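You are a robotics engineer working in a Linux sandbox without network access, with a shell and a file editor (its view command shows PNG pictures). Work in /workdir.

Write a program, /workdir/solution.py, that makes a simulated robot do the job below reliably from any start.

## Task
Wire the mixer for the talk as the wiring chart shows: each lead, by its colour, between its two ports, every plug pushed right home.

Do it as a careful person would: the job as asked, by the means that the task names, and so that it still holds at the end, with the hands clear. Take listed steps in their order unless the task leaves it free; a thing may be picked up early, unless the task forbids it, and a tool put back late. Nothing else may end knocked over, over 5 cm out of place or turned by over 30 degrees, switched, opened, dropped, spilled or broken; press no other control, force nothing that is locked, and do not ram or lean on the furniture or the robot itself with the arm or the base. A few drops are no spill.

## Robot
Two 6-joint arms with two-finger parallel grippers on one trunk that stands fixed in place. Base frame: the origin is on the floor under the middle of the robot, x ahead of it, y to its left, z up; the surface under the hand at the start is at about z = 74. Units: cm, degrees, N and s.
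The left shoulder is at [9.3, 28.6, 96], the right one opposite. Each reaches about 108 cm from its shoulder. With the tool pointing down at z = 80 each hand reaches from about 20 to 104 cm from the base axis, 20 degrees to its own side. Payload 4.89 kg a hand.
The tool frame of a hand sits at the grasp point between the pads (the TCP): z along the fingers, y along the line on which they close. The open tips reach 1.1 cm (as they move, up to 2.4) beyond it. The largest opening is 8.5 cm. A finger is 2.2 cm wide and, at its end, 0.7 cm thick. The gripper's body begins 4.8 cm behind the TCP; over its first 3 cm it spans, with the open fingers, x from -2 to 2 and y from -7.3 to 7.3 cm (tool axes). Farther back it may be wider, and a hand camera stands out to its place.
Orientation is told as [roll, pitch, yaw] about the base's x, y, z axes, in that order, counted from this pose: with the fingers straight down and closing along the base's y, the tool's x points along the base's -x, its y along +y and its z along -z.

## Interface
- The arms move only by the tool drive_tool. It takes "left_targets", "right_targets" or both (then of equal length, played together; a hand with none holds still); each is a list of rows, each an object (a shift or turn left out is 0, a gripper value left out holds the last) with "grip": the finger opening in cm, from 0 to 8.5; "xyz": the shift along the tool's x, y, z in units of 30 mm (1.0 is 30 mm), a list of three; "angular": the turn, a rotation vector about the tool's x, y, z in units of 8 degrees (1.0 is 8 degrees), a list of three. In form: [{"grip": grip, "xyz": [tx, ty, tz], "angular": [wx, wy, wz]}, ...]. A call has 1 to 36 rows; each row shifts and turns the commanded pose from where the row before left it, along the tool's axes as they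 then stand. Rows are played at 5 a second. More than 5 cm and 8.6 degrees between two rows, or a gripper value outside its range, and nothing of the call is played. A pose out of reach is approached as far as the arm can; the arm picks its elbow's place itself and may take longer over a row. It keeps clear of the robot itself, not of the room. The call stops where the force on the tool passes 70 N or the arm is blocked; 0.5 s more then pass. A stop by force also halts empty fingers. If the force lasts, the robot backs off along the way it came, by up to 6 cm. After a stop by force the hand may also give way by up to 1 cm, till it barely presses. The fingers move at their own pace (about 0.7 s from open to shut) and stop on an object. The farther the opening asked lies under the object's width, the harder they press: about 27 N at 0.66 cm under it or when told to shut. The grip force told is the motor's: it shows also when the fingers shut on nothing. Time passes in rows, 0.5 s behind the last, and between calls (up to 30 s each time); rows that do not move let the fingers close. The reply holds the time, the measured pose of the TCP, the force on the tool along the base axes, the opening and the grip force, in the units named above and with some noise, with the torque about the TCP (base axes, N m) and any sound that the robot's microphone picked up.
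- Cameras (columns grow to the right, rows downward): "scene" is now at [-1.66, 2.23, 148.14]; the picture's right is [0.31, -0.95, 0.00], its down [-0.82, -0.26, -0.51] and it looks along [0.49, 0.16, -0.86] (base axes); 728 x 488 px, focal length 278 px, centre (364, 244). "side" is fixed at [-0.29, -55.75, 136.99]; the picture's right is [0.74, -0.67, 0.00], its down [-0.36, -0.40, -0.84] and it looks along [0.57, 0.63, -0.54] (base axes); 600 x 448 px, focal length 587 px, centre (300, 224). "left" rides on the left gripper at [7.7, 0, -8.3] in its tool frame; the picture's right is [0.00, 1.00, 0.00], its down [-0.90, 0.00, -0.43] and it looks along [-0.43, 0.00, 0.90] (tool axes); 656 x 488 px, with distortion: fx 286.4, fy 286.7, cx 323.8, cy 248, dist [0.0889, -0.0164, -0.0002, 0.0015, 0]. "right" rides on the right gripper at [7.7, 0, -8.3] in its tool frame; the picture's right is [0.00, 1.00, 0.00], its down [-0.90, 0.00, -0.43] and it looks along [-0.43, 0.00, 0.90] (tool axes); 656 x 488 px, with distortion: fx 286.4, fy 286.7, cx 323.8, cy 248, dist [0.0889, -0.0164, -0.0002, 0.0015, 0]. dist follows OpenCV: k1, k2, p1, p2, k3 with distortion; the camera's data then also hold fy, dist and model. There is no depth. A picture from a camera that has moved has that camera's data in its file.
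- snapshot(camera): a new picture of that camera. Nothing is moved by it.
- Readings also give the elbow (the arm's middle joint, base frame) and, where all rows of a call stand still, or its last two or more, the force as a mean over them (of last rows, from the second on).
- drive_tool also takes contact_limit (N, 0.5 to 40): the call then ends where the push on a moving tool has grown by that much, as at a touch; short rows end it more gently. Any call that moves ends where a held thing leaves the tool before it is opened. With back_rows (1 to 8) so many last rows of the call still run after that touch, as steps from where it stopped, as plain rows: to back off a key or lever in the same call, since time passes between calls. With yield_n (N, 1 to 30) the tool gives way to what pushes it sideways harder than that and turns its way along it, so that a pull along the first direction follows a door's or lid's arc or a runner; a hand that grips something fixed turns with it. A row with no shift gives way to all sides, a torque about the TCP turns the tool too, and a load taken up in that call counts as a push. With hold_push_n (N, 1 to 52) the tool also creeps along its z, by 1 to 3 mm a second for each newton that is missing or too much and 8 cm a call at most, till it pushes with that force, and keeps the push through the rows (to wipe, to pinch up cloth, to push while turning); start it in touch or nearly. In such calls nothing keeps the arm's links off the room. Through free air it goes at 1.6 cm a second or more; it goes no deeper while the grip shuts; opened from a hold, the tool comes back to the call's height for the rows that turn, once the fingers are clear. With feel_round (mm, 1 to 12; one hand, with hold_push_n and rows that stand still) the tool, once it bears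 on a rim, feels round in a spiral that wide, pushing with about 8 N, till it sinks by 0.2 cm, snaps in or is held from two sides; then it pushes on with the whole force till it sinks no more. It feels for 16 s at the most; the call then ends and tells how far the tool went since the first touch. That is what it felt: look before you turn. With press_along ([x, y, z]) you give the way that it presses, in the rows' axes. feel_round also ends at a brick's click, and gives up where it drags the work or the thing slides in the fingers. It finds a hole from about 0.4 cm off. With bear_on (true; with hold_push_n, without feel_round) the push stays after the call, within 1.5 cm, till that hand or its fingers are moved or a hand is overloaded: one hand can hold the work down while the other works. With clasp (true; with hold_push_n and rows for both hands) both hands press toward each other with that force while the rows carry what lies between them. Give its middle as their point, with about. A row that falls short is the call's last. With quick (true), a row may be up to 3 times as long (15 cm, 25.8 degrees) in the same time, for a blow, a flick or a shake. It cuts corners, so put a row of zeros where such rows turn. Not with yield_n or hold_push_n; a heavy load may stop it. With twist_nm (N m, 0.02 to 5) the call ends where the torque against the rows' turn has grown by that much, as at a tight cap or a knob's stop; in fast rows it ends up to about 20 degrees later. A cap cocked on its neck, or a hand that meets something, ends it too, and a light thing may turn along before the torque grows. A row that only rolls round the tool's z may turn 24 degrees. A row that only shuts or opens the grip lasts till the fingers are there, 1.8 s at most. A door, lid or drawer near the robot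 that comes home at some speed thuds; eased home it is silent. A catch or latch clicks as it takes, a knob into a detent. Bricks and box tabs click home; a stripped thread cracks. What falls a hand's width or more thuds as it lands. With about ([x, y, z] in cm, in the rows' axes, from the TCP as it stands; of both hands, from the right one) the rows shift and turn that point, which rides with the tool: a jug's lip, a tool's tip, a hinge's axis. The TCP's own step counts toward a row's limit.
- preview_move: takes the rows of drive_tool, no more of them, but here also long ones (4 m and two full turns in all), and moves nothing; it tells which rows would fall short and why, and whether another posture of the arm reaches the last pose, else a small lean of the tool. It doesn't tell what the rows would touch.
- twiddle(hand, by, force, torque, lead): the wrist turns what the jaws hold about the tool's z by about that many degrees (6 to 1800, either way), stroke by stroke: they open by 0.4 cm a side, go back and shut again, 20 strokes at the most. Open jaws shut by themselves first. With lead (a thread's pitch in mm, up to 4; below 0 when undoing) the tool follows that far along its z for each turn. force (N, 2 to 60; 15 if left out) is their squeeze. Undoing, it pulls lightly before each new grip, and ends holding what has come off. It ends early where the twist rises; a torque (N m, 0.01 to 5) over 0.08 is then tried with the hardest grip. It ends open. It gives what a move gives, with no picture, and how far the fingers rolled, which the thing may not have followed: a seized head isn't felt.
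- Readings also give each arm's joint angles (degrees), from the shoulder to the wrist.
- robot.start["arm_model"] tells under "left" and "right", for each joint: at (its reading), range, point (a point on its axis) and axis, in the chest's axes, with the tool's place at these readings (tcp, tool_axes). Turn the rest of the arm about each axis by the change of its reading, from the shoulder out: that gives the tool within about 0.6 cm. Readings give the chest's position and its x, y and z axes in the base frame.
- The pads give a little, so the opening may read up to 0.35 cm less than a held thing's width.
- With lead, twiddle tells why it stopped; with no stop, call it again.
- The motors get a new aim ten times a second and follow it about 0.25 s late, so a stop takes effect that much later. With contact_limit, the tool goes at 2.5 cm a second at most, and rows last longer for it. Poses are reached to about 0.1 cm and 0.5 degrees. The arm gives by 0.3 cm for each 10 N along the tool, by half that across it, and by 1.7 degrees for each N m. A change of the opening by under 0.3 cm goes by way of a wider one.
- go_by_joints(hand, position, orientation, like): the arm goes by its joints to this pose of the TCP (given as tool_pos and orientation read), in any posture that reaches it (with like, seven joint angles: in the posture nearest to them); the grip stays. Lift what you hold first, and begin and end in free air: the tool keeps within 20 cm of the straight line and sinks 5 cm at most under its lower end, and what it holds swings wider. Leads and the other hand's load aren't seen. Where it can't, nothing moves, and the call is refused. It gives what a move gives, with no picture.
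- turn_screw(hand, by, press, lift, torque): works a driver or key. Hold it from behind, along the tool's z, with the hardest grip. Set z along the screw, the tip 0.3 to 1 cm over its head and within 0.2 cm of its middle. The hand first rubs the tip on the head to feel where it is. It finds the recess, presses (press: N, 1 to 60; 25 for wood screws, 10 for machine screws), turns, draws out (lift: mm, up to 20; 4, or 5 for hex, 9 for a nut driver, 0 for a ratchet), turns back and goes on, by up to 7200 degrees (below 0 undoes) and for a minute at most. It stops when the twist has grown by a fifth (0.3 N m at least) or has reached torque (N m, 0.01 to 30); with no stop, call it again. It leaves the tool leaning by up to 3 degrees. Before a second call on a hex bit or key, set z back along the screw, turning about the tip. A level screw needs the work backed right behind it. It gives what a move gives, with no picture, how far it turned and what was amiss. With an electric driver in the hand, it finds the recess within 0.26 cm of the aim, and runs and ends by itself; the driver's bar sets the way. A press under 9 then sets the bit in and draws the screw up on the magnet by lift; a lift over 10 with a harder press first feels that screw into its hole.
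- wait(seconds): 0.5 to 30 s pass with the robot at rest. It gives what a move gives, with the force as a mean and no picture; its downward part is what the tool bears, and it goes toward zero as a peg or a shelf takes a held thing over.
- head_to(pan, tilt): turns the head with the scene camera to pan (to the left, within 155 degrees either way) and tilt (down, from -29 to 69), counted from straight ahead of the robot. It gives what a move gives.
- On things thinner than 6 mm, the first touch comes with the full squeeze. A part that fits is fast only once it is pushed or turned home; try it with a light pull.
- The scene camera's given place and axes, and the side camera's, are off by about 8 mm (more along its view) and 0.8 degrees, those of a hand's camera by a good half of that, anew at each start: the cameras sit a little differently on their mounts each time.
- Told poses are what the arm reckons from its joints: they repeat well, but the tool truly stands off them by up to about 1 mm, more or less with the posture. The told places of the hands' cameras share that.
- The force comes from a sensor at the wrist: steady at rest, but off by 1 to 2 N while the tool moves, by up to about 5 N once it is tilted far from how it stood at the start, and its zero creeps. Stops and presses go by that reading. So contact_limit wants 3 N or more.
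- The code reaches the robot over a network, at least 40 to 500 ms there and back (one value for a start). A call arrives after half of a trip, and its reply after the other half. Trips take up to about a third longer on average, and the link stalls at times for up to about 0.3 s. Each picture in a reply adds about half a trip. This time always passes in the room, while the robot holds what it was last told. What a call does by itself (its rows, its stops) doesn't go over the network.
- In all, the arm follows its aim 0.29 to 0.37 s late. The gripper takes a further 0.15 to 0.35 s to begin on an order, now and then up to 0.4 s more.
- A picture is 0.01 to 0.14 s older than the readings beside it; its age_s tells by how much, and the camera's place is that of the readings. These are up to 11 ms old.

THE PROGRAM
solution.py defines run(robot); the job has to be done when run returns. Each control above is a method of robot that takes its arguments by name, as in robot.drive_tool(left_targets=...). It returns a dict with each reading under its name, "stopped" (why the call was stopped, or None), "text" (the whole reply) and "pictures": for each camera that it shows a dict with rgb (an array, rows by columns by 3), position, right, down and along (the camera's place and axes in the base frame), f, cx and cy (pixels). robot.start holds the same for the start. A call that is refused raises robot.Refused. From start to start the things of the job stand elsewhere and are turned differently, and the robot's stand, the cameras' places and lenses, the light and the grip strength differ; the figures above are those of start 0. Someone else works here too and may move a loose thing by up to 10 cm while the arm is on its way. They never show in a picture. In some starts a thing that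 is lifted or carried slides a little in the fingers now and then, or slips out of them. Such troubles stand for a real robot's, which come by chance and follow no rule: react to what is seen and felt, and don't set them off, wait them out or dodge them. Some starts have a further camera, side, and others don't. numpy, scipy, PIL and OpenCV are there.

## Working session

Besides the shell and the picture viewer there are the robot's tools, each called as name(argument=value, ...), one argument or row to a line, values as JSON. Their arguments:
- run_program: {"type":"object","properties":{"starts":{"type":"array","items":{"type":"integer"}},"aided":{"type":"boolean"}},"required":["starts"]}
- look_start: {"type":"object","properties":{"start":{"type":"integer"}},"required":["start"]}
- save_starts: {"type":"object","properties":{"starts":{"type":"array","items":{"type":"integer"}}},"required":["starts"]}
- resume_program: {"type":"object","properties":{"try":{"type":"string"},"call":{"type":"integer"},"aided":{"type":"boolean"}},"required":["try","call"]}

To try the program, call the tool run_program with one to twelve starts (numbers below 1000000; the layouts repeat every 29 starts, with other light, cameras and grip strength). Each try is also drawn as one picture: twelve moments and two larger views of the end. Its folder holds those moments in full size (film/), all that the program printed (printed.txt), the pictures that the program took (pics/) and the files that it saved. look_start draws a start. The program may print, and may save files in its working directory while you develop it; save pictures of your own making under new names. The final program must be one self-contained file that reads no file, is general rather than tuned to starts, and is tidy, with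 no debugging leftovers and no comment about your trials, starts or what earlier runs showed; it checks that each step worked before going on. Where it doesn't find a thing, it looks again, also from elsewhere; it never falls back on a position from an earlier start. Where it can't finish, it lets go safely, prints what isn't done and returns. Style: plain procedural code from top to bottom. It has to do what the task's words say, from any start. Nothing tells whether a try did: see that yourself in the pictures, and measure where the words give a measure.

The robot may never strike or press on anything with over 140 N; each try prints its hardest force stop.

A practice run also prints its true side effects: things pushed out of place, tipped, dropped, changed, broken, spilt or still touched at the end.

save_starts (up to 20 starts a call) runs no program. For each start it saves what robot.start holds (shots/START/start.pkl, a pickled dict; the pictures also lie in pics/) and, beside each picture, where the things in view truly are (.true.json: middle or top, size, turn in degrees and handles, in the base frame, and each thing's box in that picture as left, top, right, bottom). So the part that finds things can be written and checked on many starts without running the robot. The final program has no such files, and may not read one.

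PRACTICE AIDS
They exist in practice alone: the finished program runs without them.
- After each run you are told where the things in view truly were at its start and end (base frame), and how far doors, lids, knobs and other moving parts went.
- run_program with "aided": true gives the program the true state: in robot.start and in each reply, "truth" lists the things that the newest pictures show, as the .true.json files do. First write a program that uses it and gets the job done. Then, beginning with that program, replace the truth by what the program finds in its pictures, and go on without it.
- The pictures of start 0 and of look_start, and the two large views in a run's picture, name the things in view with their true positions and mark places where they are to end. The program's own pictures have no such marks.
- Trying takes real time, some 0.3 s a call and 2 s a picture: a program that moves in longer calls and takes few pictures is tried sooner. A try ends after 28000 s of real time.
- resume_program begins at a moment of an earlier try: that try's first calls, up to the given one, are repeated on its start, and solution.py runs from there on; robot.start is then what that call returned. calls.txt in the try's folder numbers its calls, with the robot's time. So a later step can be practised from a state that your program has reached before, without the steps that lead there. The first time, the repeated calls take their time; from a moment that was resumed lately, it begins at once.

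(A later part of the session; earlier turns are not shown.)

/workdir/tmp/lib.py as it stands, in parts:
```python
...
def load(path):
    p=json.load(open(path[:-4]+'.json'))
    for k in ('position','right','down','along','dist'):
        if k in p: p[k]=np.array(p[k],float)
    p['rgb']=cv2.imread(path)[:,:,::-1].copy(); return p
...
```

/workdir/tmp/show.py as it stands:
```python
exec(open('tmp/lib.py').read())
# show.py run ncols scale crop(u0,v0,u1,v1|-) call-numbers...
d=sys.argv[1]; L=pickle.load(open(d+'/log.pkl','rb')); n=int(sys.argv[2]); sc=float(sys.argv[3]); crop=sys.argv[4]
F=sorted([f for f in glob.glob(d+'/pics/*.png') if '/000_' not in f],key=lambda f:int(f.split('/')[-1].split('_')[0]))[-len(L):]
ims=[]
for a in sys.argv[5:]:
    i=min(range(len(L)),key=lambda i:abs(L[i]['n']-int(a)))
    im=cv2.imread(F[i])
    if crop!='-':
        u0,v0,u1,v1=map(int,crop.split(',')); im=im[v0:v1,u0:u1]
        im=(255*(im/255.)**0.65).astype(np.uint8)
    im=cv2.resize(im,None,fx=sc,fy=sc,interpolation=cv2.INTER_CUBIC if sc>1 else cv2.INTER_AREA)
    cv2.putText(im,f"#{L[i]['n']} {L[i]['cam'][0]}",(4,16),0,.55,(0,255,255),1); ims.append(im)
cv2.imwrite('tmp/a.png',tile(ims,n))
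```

```bash
cd /workdir && cut -c1-330 runs/009_start87/notes.txt | grep -v " search \| port " | head -70; grep -n -i "stopped\|force passed\|over 70" runs/009_start87/replies.txt | grep -v -i "contact" | cut -c1-500 | head
```

```text
[68s #28] calibrate right [-0.14, 0.28, 0.15] [-0.46, 0.05, -0.39] z 78.32 n {'mixer': 38, 'yellow': 1, 'red': 3, 'blue': 6, 'green': 7, 'white': 4} res 0.09 0.35
[68s #28] {'mixer': ([55.56, 7.89], 2.0), 'yellow': ([55.58, 48.64], 20.0), 'red': ([55.69, 37.27], 6.0), 'blue': ([54.26, 26.18], 9.0), 'green': ([54.92, -11.76], 3.5), 'white': ([55.17, -26.98], 0.5)}
[99s #45] calibrate left [0.02, -0.28, 0.06] [-0.06, 0.08, -0.16] z 78.25 n {'mixer': 41, 'yellow': 4, 'red': 5, 'blue': 7, 'green': 5, 'white': 2} res 0.08 0.26
[99s #45] {'mixer': ([55.52, 7.77], 1.9), 'yellow': ([55.04, 48.5], 13.0), 'red': ([55.74, 37.28], 6.0), 'blue': ([54.26, 26.1], 9.0), 'green': ([54.88, -11.9], 3.5), 'white': ([55.1, -27.11], 0.5)}
[116s #51] inspect blue [51.04, 38.96, 74.65] 90.0 1.1200000047683716 clean True 0.0
[116s #51] shift blue [51.04, 38.96, 74.65] 90.0 to [45.04, 38.96, 74.65] 90.0
[129s #57] pick blue left [50.64, 38.76, 76.78, 90.0, 0.0, -11.0] above -0.1 width 1.44 F [-0.6, -0.3, 0.4] hold [-0.14, 0.0, 2.07]
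[146s #65] inspect blue [45.14, 39.04, 74.65] 90.0 1.090000033378601 clean True 0.0
[159s #71] pick blue left [45.14, 38.32, 76.7, 90.0, 15.0, 0.0] above -0.07 width 1.4 F [-0.8, 0.2, -0.3] hold [-0.12, 0.0, 2.08]
[174s #75] inhand blue left raw [1.32, 0.24, 1.03, -1.66] clear [0.28999999165534973, 0.27000001072883606] change [-0.04, 0.05, 0.0, 1.42]
[198s #97] blue blue (0.0, 0.0) home -3.26:0(-0,-1) -3.13:0(0,-0) -2.93:0(-0,0) -2.76:1(-0,1) -2.70:1(-0,1) -2.47:1(-0,2) -2.16:1(0,3) -1.90:3(0,2) -1.62:3(1,2) -1.38:3(1,3) -1.20:4(1,2) -1.10:8(1,4) -1.06:10(0,4) -0.83:9(1,3) -0.68:9(-1,2) -0.51:9(1,4) -0.34:9(-1,4) -0.14:9(1,5) 0.02:9(1,6) SNAP 11
[216s #108] inspect yellow [49.34, 48.41, 74.65] 85.5 1.1399999856948853 clean True 0.0
[216s #108] shift yellow [49.34, 48.41, 74.65] 85.5 to [44.85, 48.77, 74.65] 85.5
[230s #114] pick yellow left [49.11, 48.23, 76.65, 85.5, 0.0, -6.0] above -0.07 width 1.12 F [-0.8, 0.5, 0.2] hold [-0.19, 0.0, 2.09]
[246s #122] inspect yellow [44.96, 48.86, 74.65] 85.5 1.1799999475479126 clean True 0.0
[259s #128] pick yellow left [44.9, 48.1, 76.7, 85.5, 15.0, 0.0] above -0.05 width 1.12 F [-0.4, 0.2, -0.5] hold [-0.22, 0.0, 2.25]
[272s #132] inhand yellow left raw [0.85, 0.96, 1.49, 0.33] clear [0.3700000047683716, 0.41999998688697815] change [0.01, 0.05, -0.03, 0.53]
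[288s #146] yellow yellow (0.0, 0.0) home -1.28:-0(1,0) -1.07:-0(1,-0) -0.98:-1(0,-0) -0.77:2(-2,1) -0.65:3(0,0) -0.59:5(0,1) -0.51:6(1,1) -0.40:9(-2,2) -0.32:12(2,5) -0.11:8(-1,5) 0.07:11(-1,5) SNAP 13
[308s #158] inspect red [39.67, 43.28, 74.65] 78.0 1.100000023841858 clean False 0.2199999988079071
[308s #158] shift red [39.67, 43.28, 74.65] 78.0 to [37.36, 46.84, 74.65] 53.0
[321s #164] pick red left [39.63, 43.08, 76.49, 78.0, 0.0, 0.0] above -0.05 width 1.36 F [-0.6, 0.2, 1.1] hold [-0.28, 0.0, 1.71]
[337s #172] inspect red [37.28, 47.21, 74.65] 60.0 1.2100000381469727 clean True 0.0
[363s #179] above 7.19
[363s #179] TROUBLE red red the fingers came down on something at the red plug
[382s #189] drag red [31.66, 31.65, 74.65] 84.81999969482422 -28.05 [-7.71, -6.37, 0.0]
[390s #191] TROUBLE red red the right hand did not get to [32.0, 32.0, 85.0]
[410s #201] inspect red [37.26, 47.13, 74.65] 60.0 1.2200000286102295 clean True 0.0
[436s #208] above 6.89
[436s #208] TROUBLE red red the fingers came down on something at the red plug
[456s #218] drag red [31.33, 20.7, 74.65] 87.58000183105469 -29.96 [-7.22, -6.92, 0.0]
[470s #224] pick red left [31.33, 20.7, 76.49, 87.58, 0.0, 0.0] above -0.05 width 0.28 F [-1.3, 0.7, 0.7] hold [-0.04, 0.0, 2.28]
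[492s #234] inspect red [32.56, 40.14, 74.65] 79.5 1.0700000524520874 clean False 0.23999999463558197
[492s #234] shift red [32.56, 40.14, 74.65] 79.5 to [36.99, 39.32, 74.65] 79.5
[502s #236] TROUBLE red red the right hand did not get to [33.0, 41.0, 85.0]
[524s #246] inspect red [32.6, 40.11, 74.65] 81.0 1.059999942779541 clean False 0.1899999976158142
[524s #246] shift red [32.6, 40.11, 74.65] 81.0 to [37.04, 39.4, 74.65] 81.0
[533s #248] TROUBLE red red the right hand did not get to [33.0, 41.0, 85.0]
[554s #258] inspect red [32.57, 40.17, 74.65] 79.5 1.059999942779541 clean False 0.33000001311302185
[554s #258] shift red [32.57, 40.17, 74.65] 79.5 to [37.0, 39.35, 74.65] 79.5
[565s #260] TROUBLE red red the right hand did not get to [33.0, 41.0, 85.0]
[580s #268] inspect yellow [43.79, 4.22, 74.65] -82.5 1.0199999809265137 clean False 1.6399999856948853
[580s #268] shift yellow [43.79, 4.22, 74.65] -82.5 to [48.06, 6.29, 74.65] -82.5
[593s #274] pick yellow left [43.96, 2.93, 76.49, -82.5, 0.0, 0.0] above 0.3 width 1.12 F [-1.8, 0.6, 1.1] hold [1.32, 0.0, 2.23]
[609s #282] inspect yellow [48.56, 6.19, 74.65] -69.0 1.100000023841858 clean False 0.9300000071525574
[609s #282] shift yellow [48.56, 6.19, 74.65] -69.0 to [46.3, 3.72, 74.65] -69.0
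[621s #288] pick yellow left [48.03, 7.59, 76.49, -69.0, 0.0, 0.0] above 0.22 width 0.64 F [-1.4, 0.3, 0.9] hold [-1.0, -0.0, 4.74]
[621s #288] TROUBLE yellow mixer the fingers did not shut on the yellow lead alone
[632s #295] drag yellow [44.96, 15.21, 74.65] 99.48999786376953 -11.26 [-7.24, 6.9, 0.0]
[647s #301] pick yellow left [44.96, 15.21, 76.49, 99.49, 0.0, 0.0] above -0.02 width 0.28 F [-1.5, 0.6, 2.0] hold [0.02, 0.0, 2.31]
[664s #309] inspect yellow [41.45, 12.3, 74.65] -69.0 1.1299999952316284 clean False 0.6600000262260437
[664s #309] shift yellow [41.45, 12.3, 74.65] -69.0 to [45.66, 13.92, 74.65] -69.0
[677s #315] pick yellow left [41.92, 11.09, 76.49, -69.0, 0.0, 0.0] above 0.28 width 1.12 F [-1.3, 0.7, 1.3] hold [1.29, -0.0, 2.21]
[694s #324] inspect yellow [45.58, 13.72, 74.65] -58.5 1.190000057220459 clean True 0.0
[707s #330] pick yellow left [45.18, 14.37, 76.7, -58.5, 15.0, 0.0] above -0.06 width 1.12 F [-1.6, 1.0, 0.7] hold [-0.18, -0.0, 2.28]
[720s #334] inhand yellow left raw [0.44, 1.9, 1.5, 1.64] clear [0.41999998688697815, 0.4000000059604645] change [0.05, 0.04, -0.07, 0.32]
[737s #348] yellow mixer (0.0, 0.0) home -1.29:0(0,0) -1.17:0(1,0) -0.96:0(1,0) -0.80:1(1,1) -0.75:2(0,2) -0.59:4(-0,1) -0.47:7(-1,3) -0.39:9(3,4) -0.32:11(-0,4) -0.07:9(-1,4) 0.10:9(-1,4) SNAP 14
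[753s #359] inspect red [30.67, -10.37, 74.65] -67.5 1.2100000381469727 clean True 0.0
[766s #365] pick red left [30.4, -9.7, 76.7, -67.5, 15.0, 0.0] above -0.07 width 1.4 F [-1.7, 0.4, 1.3] hold [-0.19, -0.0, 2.11]
[787s #369] inhand red left raw [2.19, 0.24, 2.05, -1.34] clear [0.49000000953674316, 0.38999998569488525] change [-0.03, 0.09, -0.0, 1.2]
[811s #391] red mixer (0.0, 0.0) home -3.25:0(0,0) -3.16:-0(-0,0) -2.94:0(-0,1) -2.82:2(0,1) -2.61:1(1,2) -2.45:0(-0,3) -2.16:-0(1,1) -1.91:2(0,3) -1.67:3(-0,1) -1.32:2(2,2) -1.21:5(-0,3) -1.12:7(-0,2) -1.04:10(-0,4) -0.81:9(2,2) -0.68:10(0,4) -0.48:9(-1,4) -0.37:9(-0,5) -0.19:9(-0,5) -0.01:9(-0,4) SNAP 11
[833s #403] inspect blue [48.81, -8.85, 74.65] -64.5 1.1699999570846558 clean True 0.0
[847s #409] pick blue right [48.5, -8.2, 76.7, -64.5, 15.0, 0.0] above -0.1 width 1.4 F [1.4, -0.6, 0.4] hold [-0.17, -0.0, 2.07]
[864s #413] inhand blue right raw [2.58, 3.21, 3.54, 1.06] clear [0.3100000023841858, 0.25] change [0.05, 0.13, -0.11, 1.84]
[871s #419] blue mixer (0.0, 0.0) missed -3.29:-0(0,0) -3.11:-0(-0,0) -3.03:4(0,0) -3.01:9(-1,2)
[882s #429] blue mixer (0.0, -0.3) missed -3.27:0(0,-0) -3.13:-0(0,-0) -3.08:2(0,0) -3.03:9(1,2)
[912s #456] blue mixer (0.0, 0.3) home -3.28:0(0,-0) -3.06:-0(0,0) -2.88:0(0,0) -2.68:1(0,1) -2.57:1(0,1) -2.38:1(0,0) -2.10:1(-1,1) -1.92:5(-1,2) -1.62:4(0,2) -1.34:6(1,1) -1.34:10(-2,4) -1.28:14(-1,2) -1.21:16(-1,2) -1.11:18(-2,3) -0.95:15(-2,2) -0.60:14(-2,4) -0.45:14(0,3) -0.30:14(-1,4) -0.14:15(1,3) SNAP 15
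[937s #472] inspect white [42.97, -15.01, 74.65] -81.0 0.8100000023841858 clean True 0.0
[950s #478] pick white right [42.85, -14.26, 76.7, -81.0, 15.0, 0.0] above -0.1 width 1.12 F [1.5, -0.5, 0.5] hold [-0.22, -0.0, 2.23]
[971s #479] drawn out [33.55, -53.3, 88.15, -89.87, 15.4, 0.1] None [33.54, -53.35, 88.01, -89.6, 15.4, 0.0]
[991s #483] inhand white right raw [2.91, 3.65, 3.4, 4.06] clear [0.18000000715255737, 0.14000000059604645] change [0.13, 0.14, -0.13, -0.03]
231:#288 drive_tool {'left_targets': 2} clock: 621.2 | left_tool_pos: [49.58, 7.73, 79.39] | left_orientation: [2.2, -0.9, -69.0] | left_ft_force: [-1.4, 0.3, 0.9] | left_mean force: [-1.42, 1.39, 3.72] | left_wrist_torque: [-0.04, -0.21, -0.03] | left_gripper_width: 0.64 | left_grasp_force: 0.0 | left_joint angles: [24.6, 26.4, 0.0, 115.6, 144.1, 90.9, -44.3] | left_elbow: [22.91, 33.51, 134.09] | right_tool_pos: [29.94, -57.98, 105.19] | right_orientation: [-0.1, -0.2, 0.2] | right_ft_force: [
```

View /workdir/runs/009_start87/film.png

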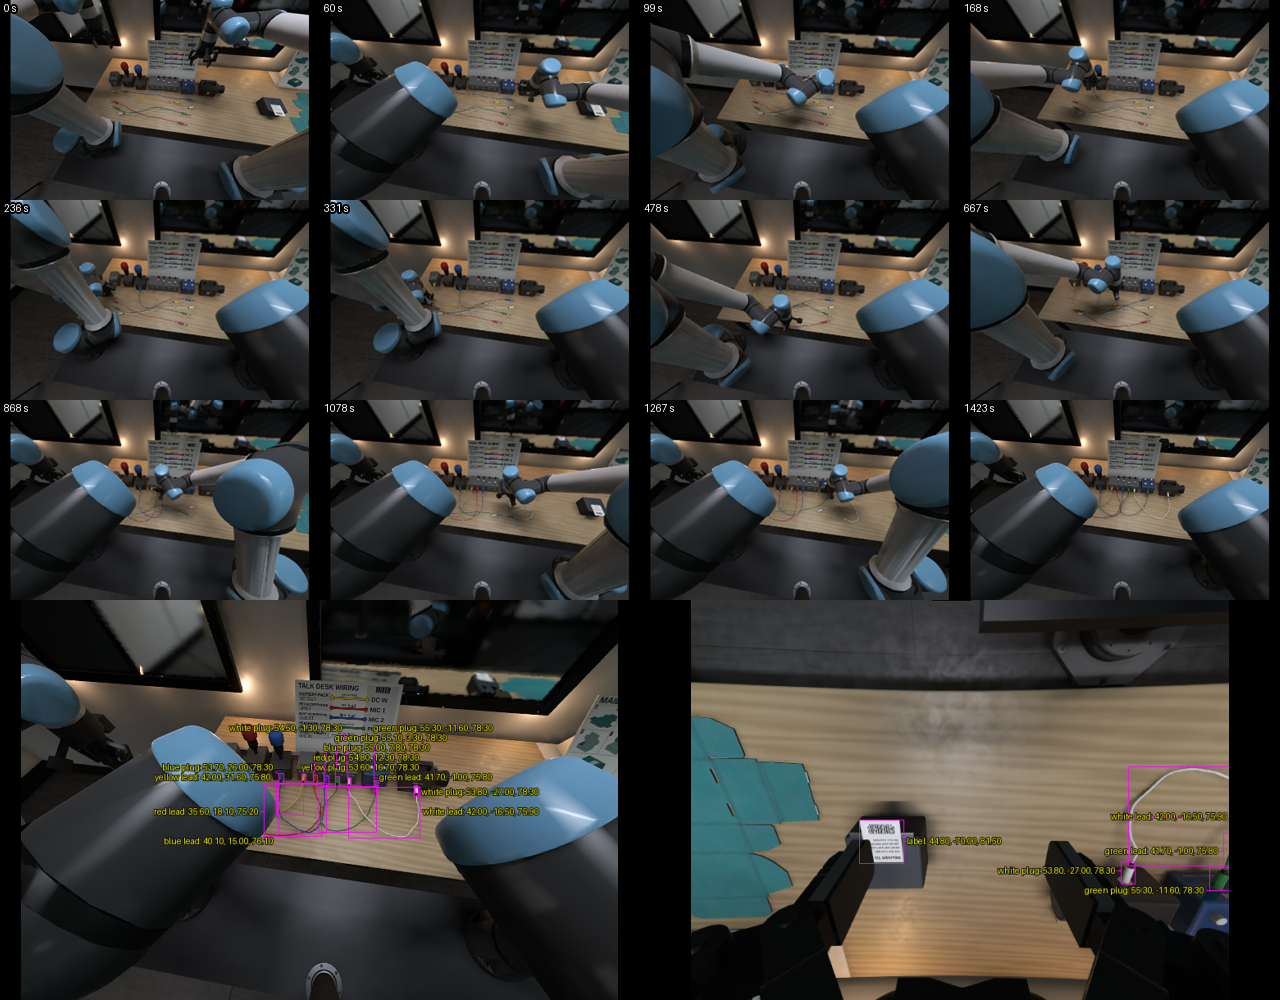

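```bash
cd /workdir && cat > tmp/rep.py <<'EOF'
import sys,re
# rep.py run a b : compact replies
d=sys.argv[1]; rng=[tuple(map(int,x.split('-'))) for x in sys.argv[2:]]
for l in open(d+'/replies.txt'):
    n=int(l.split()[0][1:])
    if not any(r[0]<=n<=r[-1] for r in rng): continue
    h='left' if 'left_targets' in l else 'right'
    head=l[:l.index('clock')].replace('drive_tool','').replace('_targets','').replace("'",'')
    parts=l[l.index('clock'):].strip().split(' | ')
    keep=[p.split(': ',1)[1] for p in parts if p.startswith('clock') or any(p.startswith(h+'_'+k) for k in ('tool_pos','orientation','ft_force','gripper_width','joint'))]
    rest=[p for p in parts if not re.match(r'(left_|right_|clock|chest|head pan)',p)]
    print(head,' '.join(keep),' / '.join(rest)[:330])
EOF
python3 tmp/rep.py runs/009_start87 173-181 190-192 235-237 283-290
```

```text
#173  {left: 8}  340.5 [30.09, 58.0, 105.13] [-0.1, -0.1, 0.0] [-0.8, -0.1, -0.4] 8.48 [-61.3, -33.6, 0.0, 126.6, 93.0, 89.9, -61.3] left joints allow a turn about the tool's z of: [110.0, -230.0]
#174  {right: 24}  346.5 [36.89, 46.54, 85.5] [0.2, -14.9, 59.8] [-0.5, 0.0, 1.1] 2.12 [62.7, 65.0, 0.0, 36.2, 116.0, 90.6, 2.8] right joints allow a turn about the tool's z of: [170.0, -170.0]
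#175  {right: 2}  347.5 [36.91, 46.53, 84.01] [0.2, -15.0, 59.8] [-0.4, -0.1, 1.3] 2.12 [62.7, 65.7, 0.0, 37.2, 117.9, 90.5, 2.8] right hand out of reach, approached as far as the arm can: row 1 (row 1: the arm would meet the other arm; short by 0.5 cm and 0.0 degrees) / right joints allow a turn about the tool's z of: [170.0, -170.0]
#176  {right: 12, contact_limit: 5.0}  348.6 [36.94, 46.54, 83.88] [0.2, -15.0, 59.8] [-0.2, 0.2, 1.5] 2.12 [62.7, 65.7, 0.0, 37.2, 118.0, 90.5, 2.8] right hand out of reach, approached as far as the arm can: row 1 (row 1: the arm would meet the other arm; short by 0.4 cm and 0.0 degrees) / right joints allow a turn about the tool's z of: [170.0, -170.0]
#177  {right: 36, contact_limit: 3.0}  356.6 [36.94, 46.54, 83.89] [0.2, -15.0, 59.8] [-0.7, 0.0, 1.0] 2.12 [62.7, 65.7, 0.0, 37.2, 118.0, 90.5, 2.8] right joints allow a turn about the tool's z of: [170.0, -170.0]
#178  {right: 24, contact_limit: 3.0}  362.3 [36.94, 46.54, 83.89] [0.2, -15.0, 59.8] [-0.4, 0.0, 0.6] 2.12 [62.7, 65.7, 0.0, 37.2, 118.0, 90.5, 2.8] right joints allow a turn about the tool's z of: [170.0, -170.0]
#179  {right: 1}  363.4 [36.94, 46.54, 83.89] [0.2, -15.0, 59.8] [-0.4, 0.3, 0.8] 2.12 [62.7, 65.7, 0.0, 37.2, 118.0, 90.5, 2.8] right joints allow a turn about the tool's z of: [170.0, -170.0]
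#180  {right: 1}  364.4 [36.94, 46.53, 83.99] [0.2, -15.0, 59.8] [-0.3, 0.0, 0.5] 2.12 [62.7, 65.7, 0.0, 37.2, 117.9, 90.5, 2.8] right joints allow a turn about the tool's z of: [170.0, -170.0]
#181  {right: 2}  366.1 [36.94, 46.53, 83.99] [0.2, -15.0, 59.8] [-0.3, 0.1, 0.6] 3.12 [62.7, 65.7, 0.0, 37.2, 117.9, 90.5, 2.8] right joints allow a turn about the tool's z of: [170.0, -170.0]
#190  {left: 4}  384.8 [30.07, 58.08, 105.04] [-0.2, -0.1, 0.1] [-1.3, 0.4, -0.2] 8.48 [-61.5, -33.5, 0.0, 126.7, 93.1, 89.9, -61.4] left joints allow a turn about the tool's z of: [110.0, -230.0]
#191  {right: 21}  390.0 [31.51, 29.01, 86.05] [0.2, 0.0, 82.5] [0.3, -0.2, 0.3] 1.08 [59.9, 42.8, 0.0, 72.8, 115.5, 89.8, -22.5] right hand out of reach, approached as far as the arm can: row 21 (row 21: the arm would meet the other arm; short by 2.7 cm and 3.0 degrees) / right joints allow a turn about the tool's z of: [60.0, -150.0]
#192  {right: 1}  391.0 [31.58, 28.99, 86.21] [0.2, -0.2, 82.4] [0.3, 0.3, 0.3] 1.08 [59.9, 42.7, 0.0, 72.8, 115.6, 89.8, -22.5] right joints allow a turn about the tool's z of: [60.0, -150.0]
#235  {left: 12}  497.2 [30.24, 58.0, 105.17] [0.3, 0.0, 0.0] [-1.2, 0.3, 0.2] 8.53 [-60.7, -33.5, 0.0, 126.6, 93.3, 90.2, -60.7] left joints allow a turn about the tool's z of: [110.0, -230.0]
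#236  {right: 23}  502.4 [32.2, 29.89, 87.63] [-0.3, 0.1, 70.9] [0.5, -0.8, -0.4] 2.08 [60.0, 43.4, 0.0, 69.2, 112.5, 90.3, -11.0] right hand out of reach, approached as far as the arm can: row 21 (row 21: the arm would meet the other arm; short by 2.3 cm and 2.0 degrees) / right joints allow a turn about the tool's z of: [40.0, -160.0]
#237  {right: 1}  504.3 [32.29, 29.89, 87.73] [-0.2, 0.0, 70.9] [0.3, -0.4, -0.1] 2.08 [59.9, 43.3, 0.0, 69.3, 112.6, 90.2, -11.0] right joints allow a turn about the tool's z of: [40.0, -160.0]
#283  {left: 2}  611.8 [48.09, 7.62, 85.46] [-0.2, 0.0, -68.9] [-1.8, 0.8, 0.7] 1.88 [24.9, 19.0, 0.0, 113.5, 132.3, 89.9, -44.0] left joints allow a turn about the tool's z of: [130.0, -220.0]
#284  {left: 2}  613.1 [47.99, 7.59, 81.06] [0.2, 0.0, -69.0] [-1.3, 1.0, 0.8] 1.88 [25.1, 23.6, 0.0, 115.7, 139.4, 90.1, -43.9] left joints allow a turn about the tool's z of: [130.0, -220.0]
#285  {left: 6, contact_limit: 5.0}  615.1 [47.99, 7.58, 78.08] [0.2, 0.0, -69.0] [-1.2, 0.7, 0.6] 1.88 [25.1, 27.1, 0.0, 116.6, 143.8, 90.1, -43.9] left joints allow a turn about the tool's z of: [130.0, -220.0]
#286  {left: 17, contact_limit: 3.0}  618.8 [48.06, 7.58, 76.71] [-0.3, 0.1, -69.0] [-1.6, 1.2, 1.8] 1.88 [25.0, 28.8, 0.0, 116.6, 145.2, 89.9, -44.0] left joints allow a turn about the tool's z of: [130.0, -220.0] / stopped in row 15 (left hand): the force on the tool changed by as much as was asked; the commanded pose now lies on the row's line, as far along as the tool got
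#287  {left: 1}  619.9 [48.06, 7.58, 76.73] [-0.3, 0.1, -69.0] [-1.6, 0.7, 1.4] 1.88 [25.0, 28.8, 0.0, 116.5, 145.1, 89.9, -44.0] left joints allow a turn about the tool's z of: [130.0, -220.0]
#288  {left: 2}  621.2 [49.58, 7.73, 79.39] [2.2, -0.9, -69.0] [-1.4, 0.3, 0.9] 0.64 [24.6, 26.4, 0.0, 115.6, 144.1, 90.9, -44.3] left joints allow a turn about the tool's z of: [130.0, -220.0] / stops so far: 1, the hardest at 261 N / stopped in row 1 (left hand): the force on the tool passed its limit at 261 N (the readings are from after the stop); the commanded pose is now the measured one
#289  {left: 1}  622.3 [49.51, 7.72, 79.3] [2.2, -0.8, -68.9] [-1.2, 0.6, 0.5] 0.64 [24.7, 26.4, 0.0, 115.7, 144.2, 91.0, -44.3] left joints allow a turn about the tool's z of: [130.0, -220.0] / stops so far: 1, the hardest at 261 N
#290  {left: 2}  624.0 [49.51, 7.73, 79.3] [2.2, -0.8, -68.9] [-1.6, 0.6, 0.4] 1.64 [24.7, 26.4, 0.0, 115.7, 144.2, 91.0, -44.3] left joints allow a turn about the tool's z of: [130.0, -220.0] / stops so far: 1, the hardest at 261 N
```

```bash
cd /workdir && python3 tmp/show.py runs/009_start87 2 1.5 128,20,528,300 268 282 309 324; cut -c1-330 runs/009_start87/notes.txt | grep -v " search \| port " | tail -n +71
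```

```text
[1001s #491] white white (0.0, 0.0) missed -1.72:-0(-0,0) -1.60:0(0,0) -1.38:0(-0,0) -1.23:1(0,0) -1.18:5(0,2) -1.13:8(1,3)
[1012s #501] white white (0.0, -0.3) missed -1.67:-0(-0,-0) -1.55:0(-0,-0) -1.35:0(-0,-0) -1.31:1(-0,-0) -1.29:6(-1,1)
[1026s #513] white white (0.0, 0.3) missed -1.73:0(-0,0) -1.54:-0(-0,0) -1.35:-0(0,0) -1.29:1(-0,0) -1.25:6(1,1) -1.14:6(1,-2)
[1038s #524] white white (0.25, 0.0) missed -1.63:0(-0,-0) -1.54:0(-0,-0) -1.30:0(0,-0) -1.23:3(-0,0) -1.21:6(-1,1)
[1052s #536] white white (-0.25, 0.0) missed -1.64:-0(-0,-0) -1.51:0(-1,-0) -1.33:1(-0,0) -1.24:3(-1,0) -1.23:5(-1,1) -1.19:11(0,2)
[1058s #542] TROUBLE white white the white plug did not go home
[1084s #552] inspect white [44.69, -13.61, 74.65] 13.5 0.9599999785423279 clean True 0.0
[1097s #558] pick white right [43.95, -13.78, 76.7, 13.5, 15.0, 0.0] above -0.09 width 1.12 F [-0.1, -0.3, 2.5] hold [-0.13, 0.0, 2.25]
[1119s #559] drawn out [33.55, -53.37, 88.19, -89.63, 15.5, -0.1] None [33.46, -53.35, 88.14, -89.68, 15.4, -0.29]
[1139s #563] inhand white right raw [2.53, 1.49, 2.47, 1.04] clear [0.20000000298023224, 0.1599999964237213] change [0.04, 0.11, -0.05, 0.47]
[1159s #580] white white (0.0, 0.0) home -1.67:0(0,0) -1.55:-0(0,0) -1.33:0(0,-0) -1.23:0(0,0) -1.06:2(1,1) -0.88:2(2,1) -0.78:4(0,1) -0.59:3(1,2) -0.45:5(-0,3) -0.38:8(-0,5) -0.28:9(2,5) -0.21:12(-1,5) 0.04:9(1,3) 0.20:11(-1,6) SNAP 14
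[1178s #591] inspect green [34.61, -15.88, 74.65] -99.0 1.2200000286102295 clean True 0.0
[1191s #597] pick green right [34.72, -15.17, 76.7, -99.0, 15.0, 0.0] above -0.11 width 1.4 F [0.6, -1.4, 0.0] hold [-0.18, 0.0, 2.08]
[1209s #602] inhand green right raw [2.57, 1.76, 2.92, 4.49] clear [0.3199999928474426, 0.2199999988079071] change [0.12, 0.12, -0.07, -1.94]
[1218s #610] green green (0.0, 0.0) missed -3.26:0(-0,0) -3.15:0(-0,-0) -2.94:0(0,0) -2.76:1(-0,0) -2.74:3(-0,1) -2.68:8(-1,2)
[1232s #622] green green (0.0, -0.3) missed -3.35:-0(0,-0) -3.16:-0(0,0) -3.05:0(0,-0) -2.84:0(0,-1) -2.74:2(-0,-0) -2.73:6(-0,1)
[1268s #655] green green (0.0, 0.3) home -3.26:0(0,-0) -3.16:0(1,0) -2.94:0(0,-0) -2.76:0(0,0) -2.67:1(0,-0) -2.52:3(-2,-0) -2.36:2(-3,-1) -1.97:0(-1,-1) -1.81:4(-1,-2) -1.66:8(-1,1) -1.37:8(-0,1) -1.19:8(-1,2) -0.95:8(-0,1) -0.83:9(-0,2) -0.65:10(0,2) -0.36:5(0,1) -0.19:6(-1,3) -0.14:10(2,4) -0.06:12(1,6) 0.04:12(1,4) 0.17:14(1
[1282s #664] inspect white [39.49, -6.99, 74.65] 124.5 1.190000057220459 clean True 0.0
[1295s #670] pick white right [39.93, -7.62, 76.7, 124.5, 15.0, 0.0] above -0.1 width 1.12 F [0.3, -0.9, 0.0] hold [-0.15, -0.0, 2.21]
[1310s #674] inhand white right raw [0.85, 0.25, 2.99, 0.36] clear [0.12999999523162842, 0.15000000596046448] change [0.0, 0.08, -0.02, -0.11]
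[1330s #691] white mixer (0.0, 0.0) home -1.72:-0(0,1) -1.54:-0(-0,1) -1.33:-0(0,1) -1.23:0(-0,0) -1.03:1(0,1) -0.92:1(-0,1) -0.78:3(-1,1) -0.58:3(-1,2) -0.46:4(1,3) -0.37:7(-2,6) -0.30:9(0,6) -0.23:11(0,4) 0.03:9(-0,5) 0.20:9(1,5) SNAP 13
[1353s #704] inspect green [34.02, 31.43, 74.65] 97.5 1.190000057220459 clean True 0.0
[1366s #710] pick green left [34.11, 30.72, 76.7, 97.5, 15.0, 0.0] above -0.07 width 1.4 F [-1.5, 0.7, -0.1] hold [-0.15, 0.0, 2.11]
[1388s #714] inhand green left raw [0.88, 0.24, 1.02, -0.99] clear [0.30000001192092896, 0.23000000417232513] change [-0.02, 0.04, -0.0, 0.92]
[1412s #736] green mixer (0.0, 0.0) home -3.29:-0(-0,0) -3.10:-0(0,-0) -2.89:-0(-0,-0) -2.81:0(-0,0) -2.63:2(1,2) -2.43:1(0,3) -2.15:1(1,3) -1.90:2(0,3) -1.65:3(0,3) -1.28:3(1,1) -1.21:5(-0,3) -1.14:8(2,4) -1.02:10(-1,2) -0.82:9(1,4) -0.67:9(-0,4) -0.52:9(-1,4) -0.39:10(1,5) -0.18:10(-0,5) 0.02:9(0,4) SNAP 12
```

View /workdir/tmp/a.png

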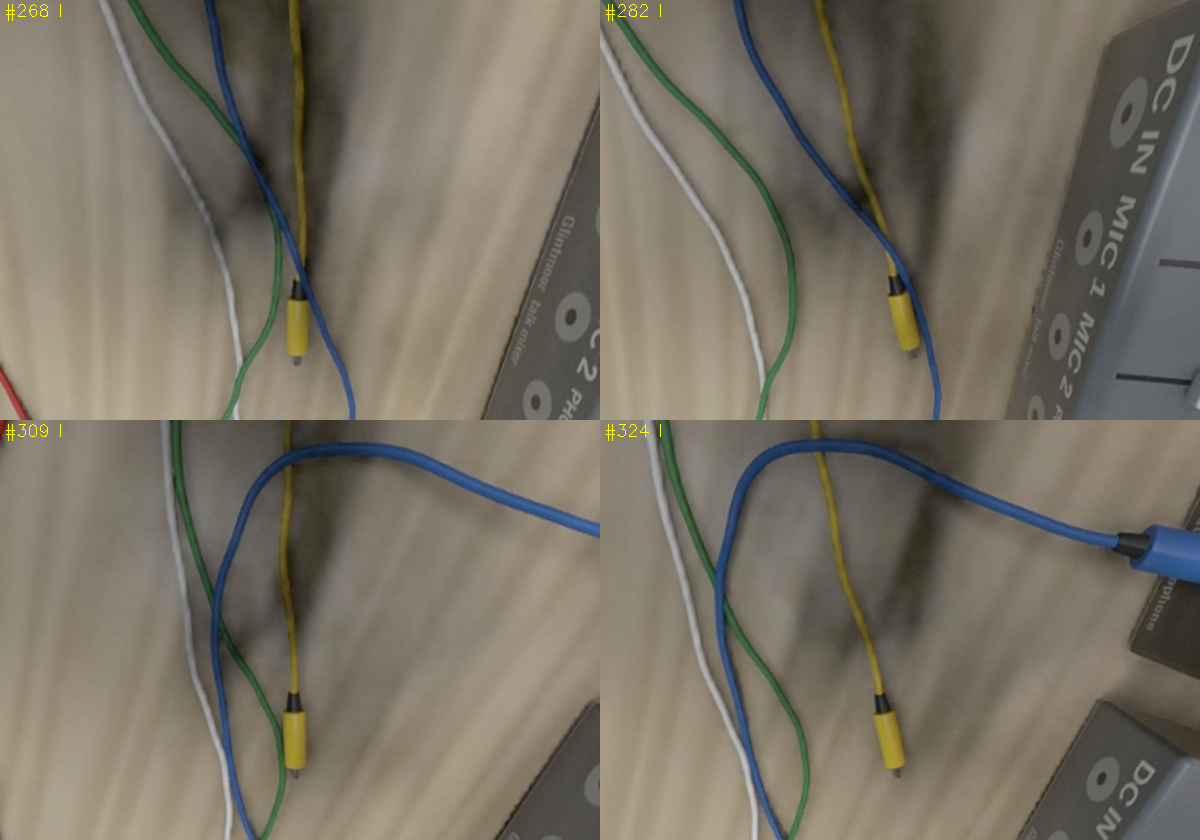

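```bash
cd /workdir && grep " port " runs/009_start87/notes.txt; python3 tmp/show.py runs/009_start87 3 2.6 244,110,404,300 483 563 413 602 674 714; python3 - <<'EOF'
exec(open('/workdir/tmp/lib.py').read())
L=pickle.load(open('/workdir/runs/009_start87/log.pkl','rb'))
for e in L:
    if e['n'] in (75,132,334,369,413,483,563,602,674,714):
        h=e['cam']; r=e['reading']; p=np.array(r[h+'_tool_pos'])
        t=min([t for t in e['truth'] if t['name'].endswith('plug')],key=lambda t:np.linalg.norm(np.array(t['centre'])-p))
        print(e['n'],h,p,r[h+'_orientation'],r[h+'_gripper_width'],{k:v for k,v in t.items() if k not in('box',)})
EOF
```

```text
[168s #73] port blue blue [54.23, 26.09, 78.25] 9.0 moved [-0.02, -0.01, 0.0]
[266s #130] port yellow yellow [55.04, 48.5, 78.25] 13.0 moved [0.0, -0.0, 0.0]
[714s #332] port yellow mixer [55.19, 16.76, 78.25] 2.0 moved [-0.03, 0.0, 0.0]
[781s #367] port red mixer [55.4, 12.28, 78.25] 2.0 moved [0.05, 0.02, 0.0]
[858s #411] port blue mixer [55.55, 7.9, 78.32] 2.0 moved [-0.0, 0.12, 0.06]
[985s #481] port white white [55.18, -26.99, 78.32] 0.0 moved [0.07, 0.12, 0.06]
[1133s #561] port white white [55.19, -26.95, 78.32] 0.0 moved [0.02, 0.04, 0.0]
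[1203s #600] port green green [54.81, -11.61, 78.32] 3.5 moved [-0.08, 0.29, 0.06]
[1304s #672] port white mixer [55.88, -1.13, 78.32] 2.0 moved [0.01, -0.04, 0.0]
[1382s #712] port green mixer [55.7, 3.28, 78.25] 2.0 moved [-0.12, -0.09, -0.06]
75 left [47.81 25.09 80.23] [-0.2, -15.4, 9.3] 1.4 {'name': 'blue plug', 'centre': [49.4, 25.4, 78.2], 'size': [1.4, 1.4, 7.2], 'yaw': 78.0, 'tilt': 90, 'foot_top_z': [77.5, 78.9]}
132 left [48.5  46.97 80.35] [0.1, -14.7, 12.9] 1.12 {'name': 'yellow plug', 'centre': [49.2, 47.2, 78.2], 'size': [1.1, 1.1, 5.2], 'yaw': -88.0, 'tilt': 90, 'foot_top_z': [77.6, 78.7]}
334 left [48.6  16.61 80.38] [-0.2, -15.1, 2.1] 1.12 {'name': 'yellow plug', 'centre': [49.4, 16.7, 78.2], 'size': [1.1, 1.1, 5.2], 'yaw': 121.0, 'tilt': 90, 'foot_top_z': [77.6, 78.8]}
369 left [48.82 12.08 80.25] [-0.3, -14.9, 2.7] 1.4 {'name': 'red plug', 'centre': [50.6, 12.2, 78.2], 'size': [1.4, 1.4, 7.2], 'yaw': 177.0, 'tilt': 90, 'foot_top_z': [77.5, 78.9]}
413 right [49.01  7.65 80.2 ] [0.1, -15.1, 1.9] 1.4 {'name': 'blue plug', 'centre': [50.8, 7.7, 78.2], 'size': [1.4, 1.4, 7.2], 'yaw': -89.0, 'tilt': 90, 'foot_top_z': [77.2, 79.2]}
483 right [ 48.55 -26.92  80.34] [0.2, -15.6, 0.6] 1.12 {'name': 'white plug', 'centre': [49.6, -26.9, 78.2], 'size': [1.1, 1.1, 5.6], 'yaw': -121.0, 'tilt': 90, 'foot_top_z': [77.6, 78.8]}
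563 right [ 48.66 -26.91  80.39] [-0.3, -15.8, 1.0] 1.12 {'name': 'white plug', 'centre': [49.5, -26.9, 78.2], 'size': [1.1, 1.1, 5.6], 'yaw': 94.0, 'tilt': 90, 'foot_top_z': [77.6, 78.8]}
602 right [ 48.26 -11.99  80.25] [0.3, -15.3, 3.9] 1.4 {'name': 'green plug', 'centre': [50.0, -11.9, 78.3], 'size': [1.4, 1.4, 7.2], 'yaw': -7.0, 'tilt': 87, 'foot_top_z': [77.4, 79.2]}
674 right [49.34 -1.39 80.3 ] [0.0, -15.3, 2.4] 1.12 {'name': 'white plug', 'centre': [50.1, -1.3, 78.2], 'size': [1.1, 1.1, 5.6], 'yaw': 92.0, 'tilt': 90, 'foot_top_z': [77.4, 78.9]}
714 left [49.11  3.09 80.3 ] [-0.2, -15.3, 2.1] 1.4 {'name': 'green plug', 'centre': [50.9, 3.2, 78.2], 'size': [1.4, 1.4, 7.2], 'yaw': -174.0, 'tilt': 90, 'foot_top_z': [77.5, 78.9]}
```

View /workdir/tmp/a.png

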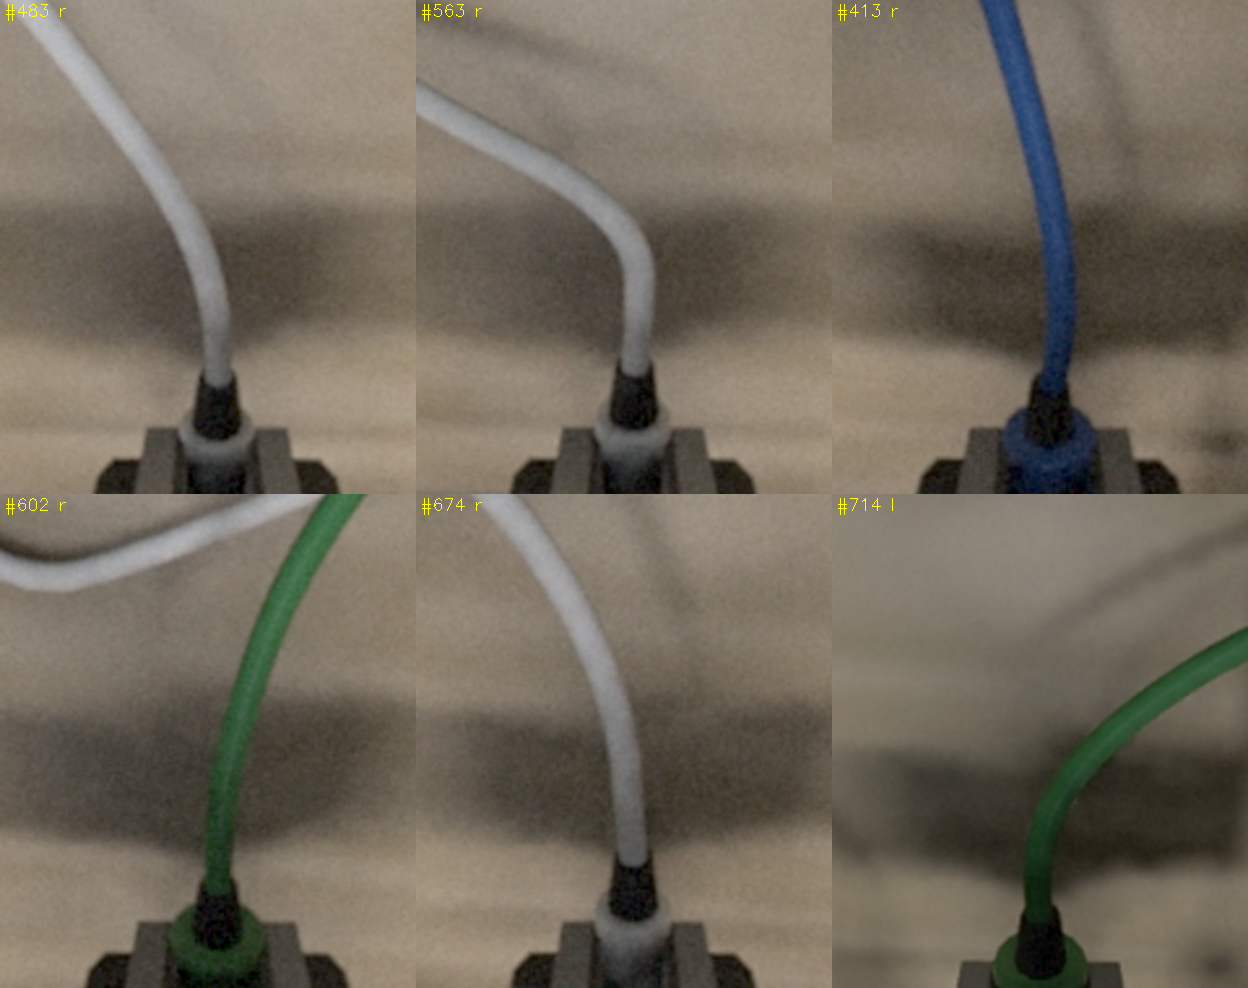

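```bash
cd /workdir && python3 tmp/show.py runs/009_start87 6 2.6 288,250,368,440 483 563 413 602 674 714; python3 tmp/rep.py runs/009_start87 482-492 562-570 | cut -c1-150
```

```text
#482  {right: 7, contact_limit: 5.0}  991.1 [48.55, -26.92, 80.34] [0.2, -15.6, 0.6] [0.2, 0.0, 0.5] 1.12 [2.4, 15.5, 0.0, 141.0, 172.2, 90.3, 1.8] ri
#484  {right: 5, contact_limit: 5.0}  993.4 [50.7, -27.18, 80.34] [0.2, -15.6, 0.1] [0.4, 0.0, -0.1] 1.12 [2.0, 17.3, 0.0, 138.0, 170.9, 90.3, 1.8] ri
#485  {right: 2}  994.6 [50.7, -27.18, 80.35] [0.2, -15.6, 0.1] [0.2, 0.0, -0.1] 1.12 [2.0, 17.3, 0.0, 138.0, 171.0, 90.3, 1.8] right joints allow a t
#486  {right: 1}  995.7 [50.88, -27.15, 80.32] [0.2, -15.6, 0.1] [0.3, -0.1, -0.1] 1.12 [2.0, 17.5, 0.0, 137.7, 170.8, 90.3, 1.8] right joints allow a
#487  {right: 1}  996.8 [51.0, -27.13, 80.32] [0.2, -15.6, 0.1] [0.1, 0.2, 0.3] 1.12 [2.0, 17.6, 0.0, 137.5, 170.8, 90.3, 1.8] right joints allow a tu
#488  {right: 1}  997.9 [51.22, -27.21, 80.33] [0.2, -15.6, 0.1] [-0.1, 0.0, 0.2] 1.12 [1.9, 17.8, 0.0, 137.3, 170.7, 90.3, 1.7] right joints allow a 
#489  {right: 1}  999.0 [51.37, -27.2, 80.33] [0.2, -15.6, 0.1] [-0.9, 0.3, -0.1] 1.12 [1.9, 17.9, 0.0, 137.0, 170.5, 90.3, 1.7] right joints allow a 
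#490  {right: 1}  1000.0 [51.42, -27.15, 80.37] [0.1, -15.0, -0.3] [-4.4, 0.2, 1.9] 1.12 [2.1, 17.8, 0.0, 136.4, 169.2, 90.5, 2.3] right joints allow 
#491  {right: 1}  1001.1 [51.47, -27.15, 80.4] [0.2, -14.8, -0.3] [-8.2, 1.4, 2.5] 1.12 [2.0, 17.8, 0.0, 136.3, 168.8, 90.4, 2.2] right joints allow a
#492  {right: 1}  1002.2 [51.56, -27.11, 80.45] [0.2, -15.3, -0.2] [-0.5, 2.2, 2.7] 1.12 [2.0, 17.8, 0.0, 136.5, 169.7, 90.3, 2.2] right joints allow 
#562  {right: 7, contact_limit: 5.0}  1139.0 [48.66, -26.91, 80.39] [-0.3, -15.8, 1.0] [0.0, 0.0, 0.2] 1.12 [2.7, 15.7, 0.0, 140.8, 172.3, 90.7, 1.6] 
#564  {right: 5, contact_limit: 5.0}  1141.3 [50.92, -27.12, 80.48] [0.2, -15.2, -0.1] [-0.7, -0.2, -0.3] 1.12 [2.1, 17.2, 0.0, 137.3, 169.7, 90.4, 2.
#565  {right: 2}  1142.6 [50.91, -27.12, 80.48] [0.2, -15.2, -0.1] [-0.3, -0.4, 0.0] 1.12 [2.1, 17.2, 0.0, 137.3, 169.7, 90.4, 2.1] right joints allow
#566  {right: 1}  1143.7 [51.11, -27.11, 80.47] [0.2, -15.1, -0.1] [-0.7, -0.3, 0.1] 1.12 [2.1, 17.4, 0.0, 137.0, 169.5, 90.4, 2.2] right joints allow
#567  {right: 1}  1144.7 [51.23, -27.09, 80.45] [0.2, -15.1, -0.1] [-0.2, -0.2, 0.2] 1.12 [2.1, 17.5, 0.0, 136.8, 169.4, 90.4, 2.2] right joints allow
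#568  {right: 1}  1145.8 [51.45, -27.05, 80.45] [0.2, -15.1, -0.1] [-0.7, 0.0, -0.1] 1.12 [2.1, 17.7, 0.0, 136.5, 169.3, 90.4, 2.2] right joints allow
#569  {right: 1}  1146.9 [51.55, -27.04, 80.44] [0.2, -15.1, -0.1] [-0.4, -0.1, 0.0] 1.12 [2.2, 17.8, 0.0, 136.3, 169.3, 90.4, 2.2] right joints allow
#570  {right: 1}  1148.0 [51.72, -27.09, 80.45] [0.2, -15.1, -0.1] [-1.9, 0.6, 0.6] 1.12 [2.0, 17.9, 0.0, 136.1, 169.1, 90.3, 2.1] right joints allow 
```

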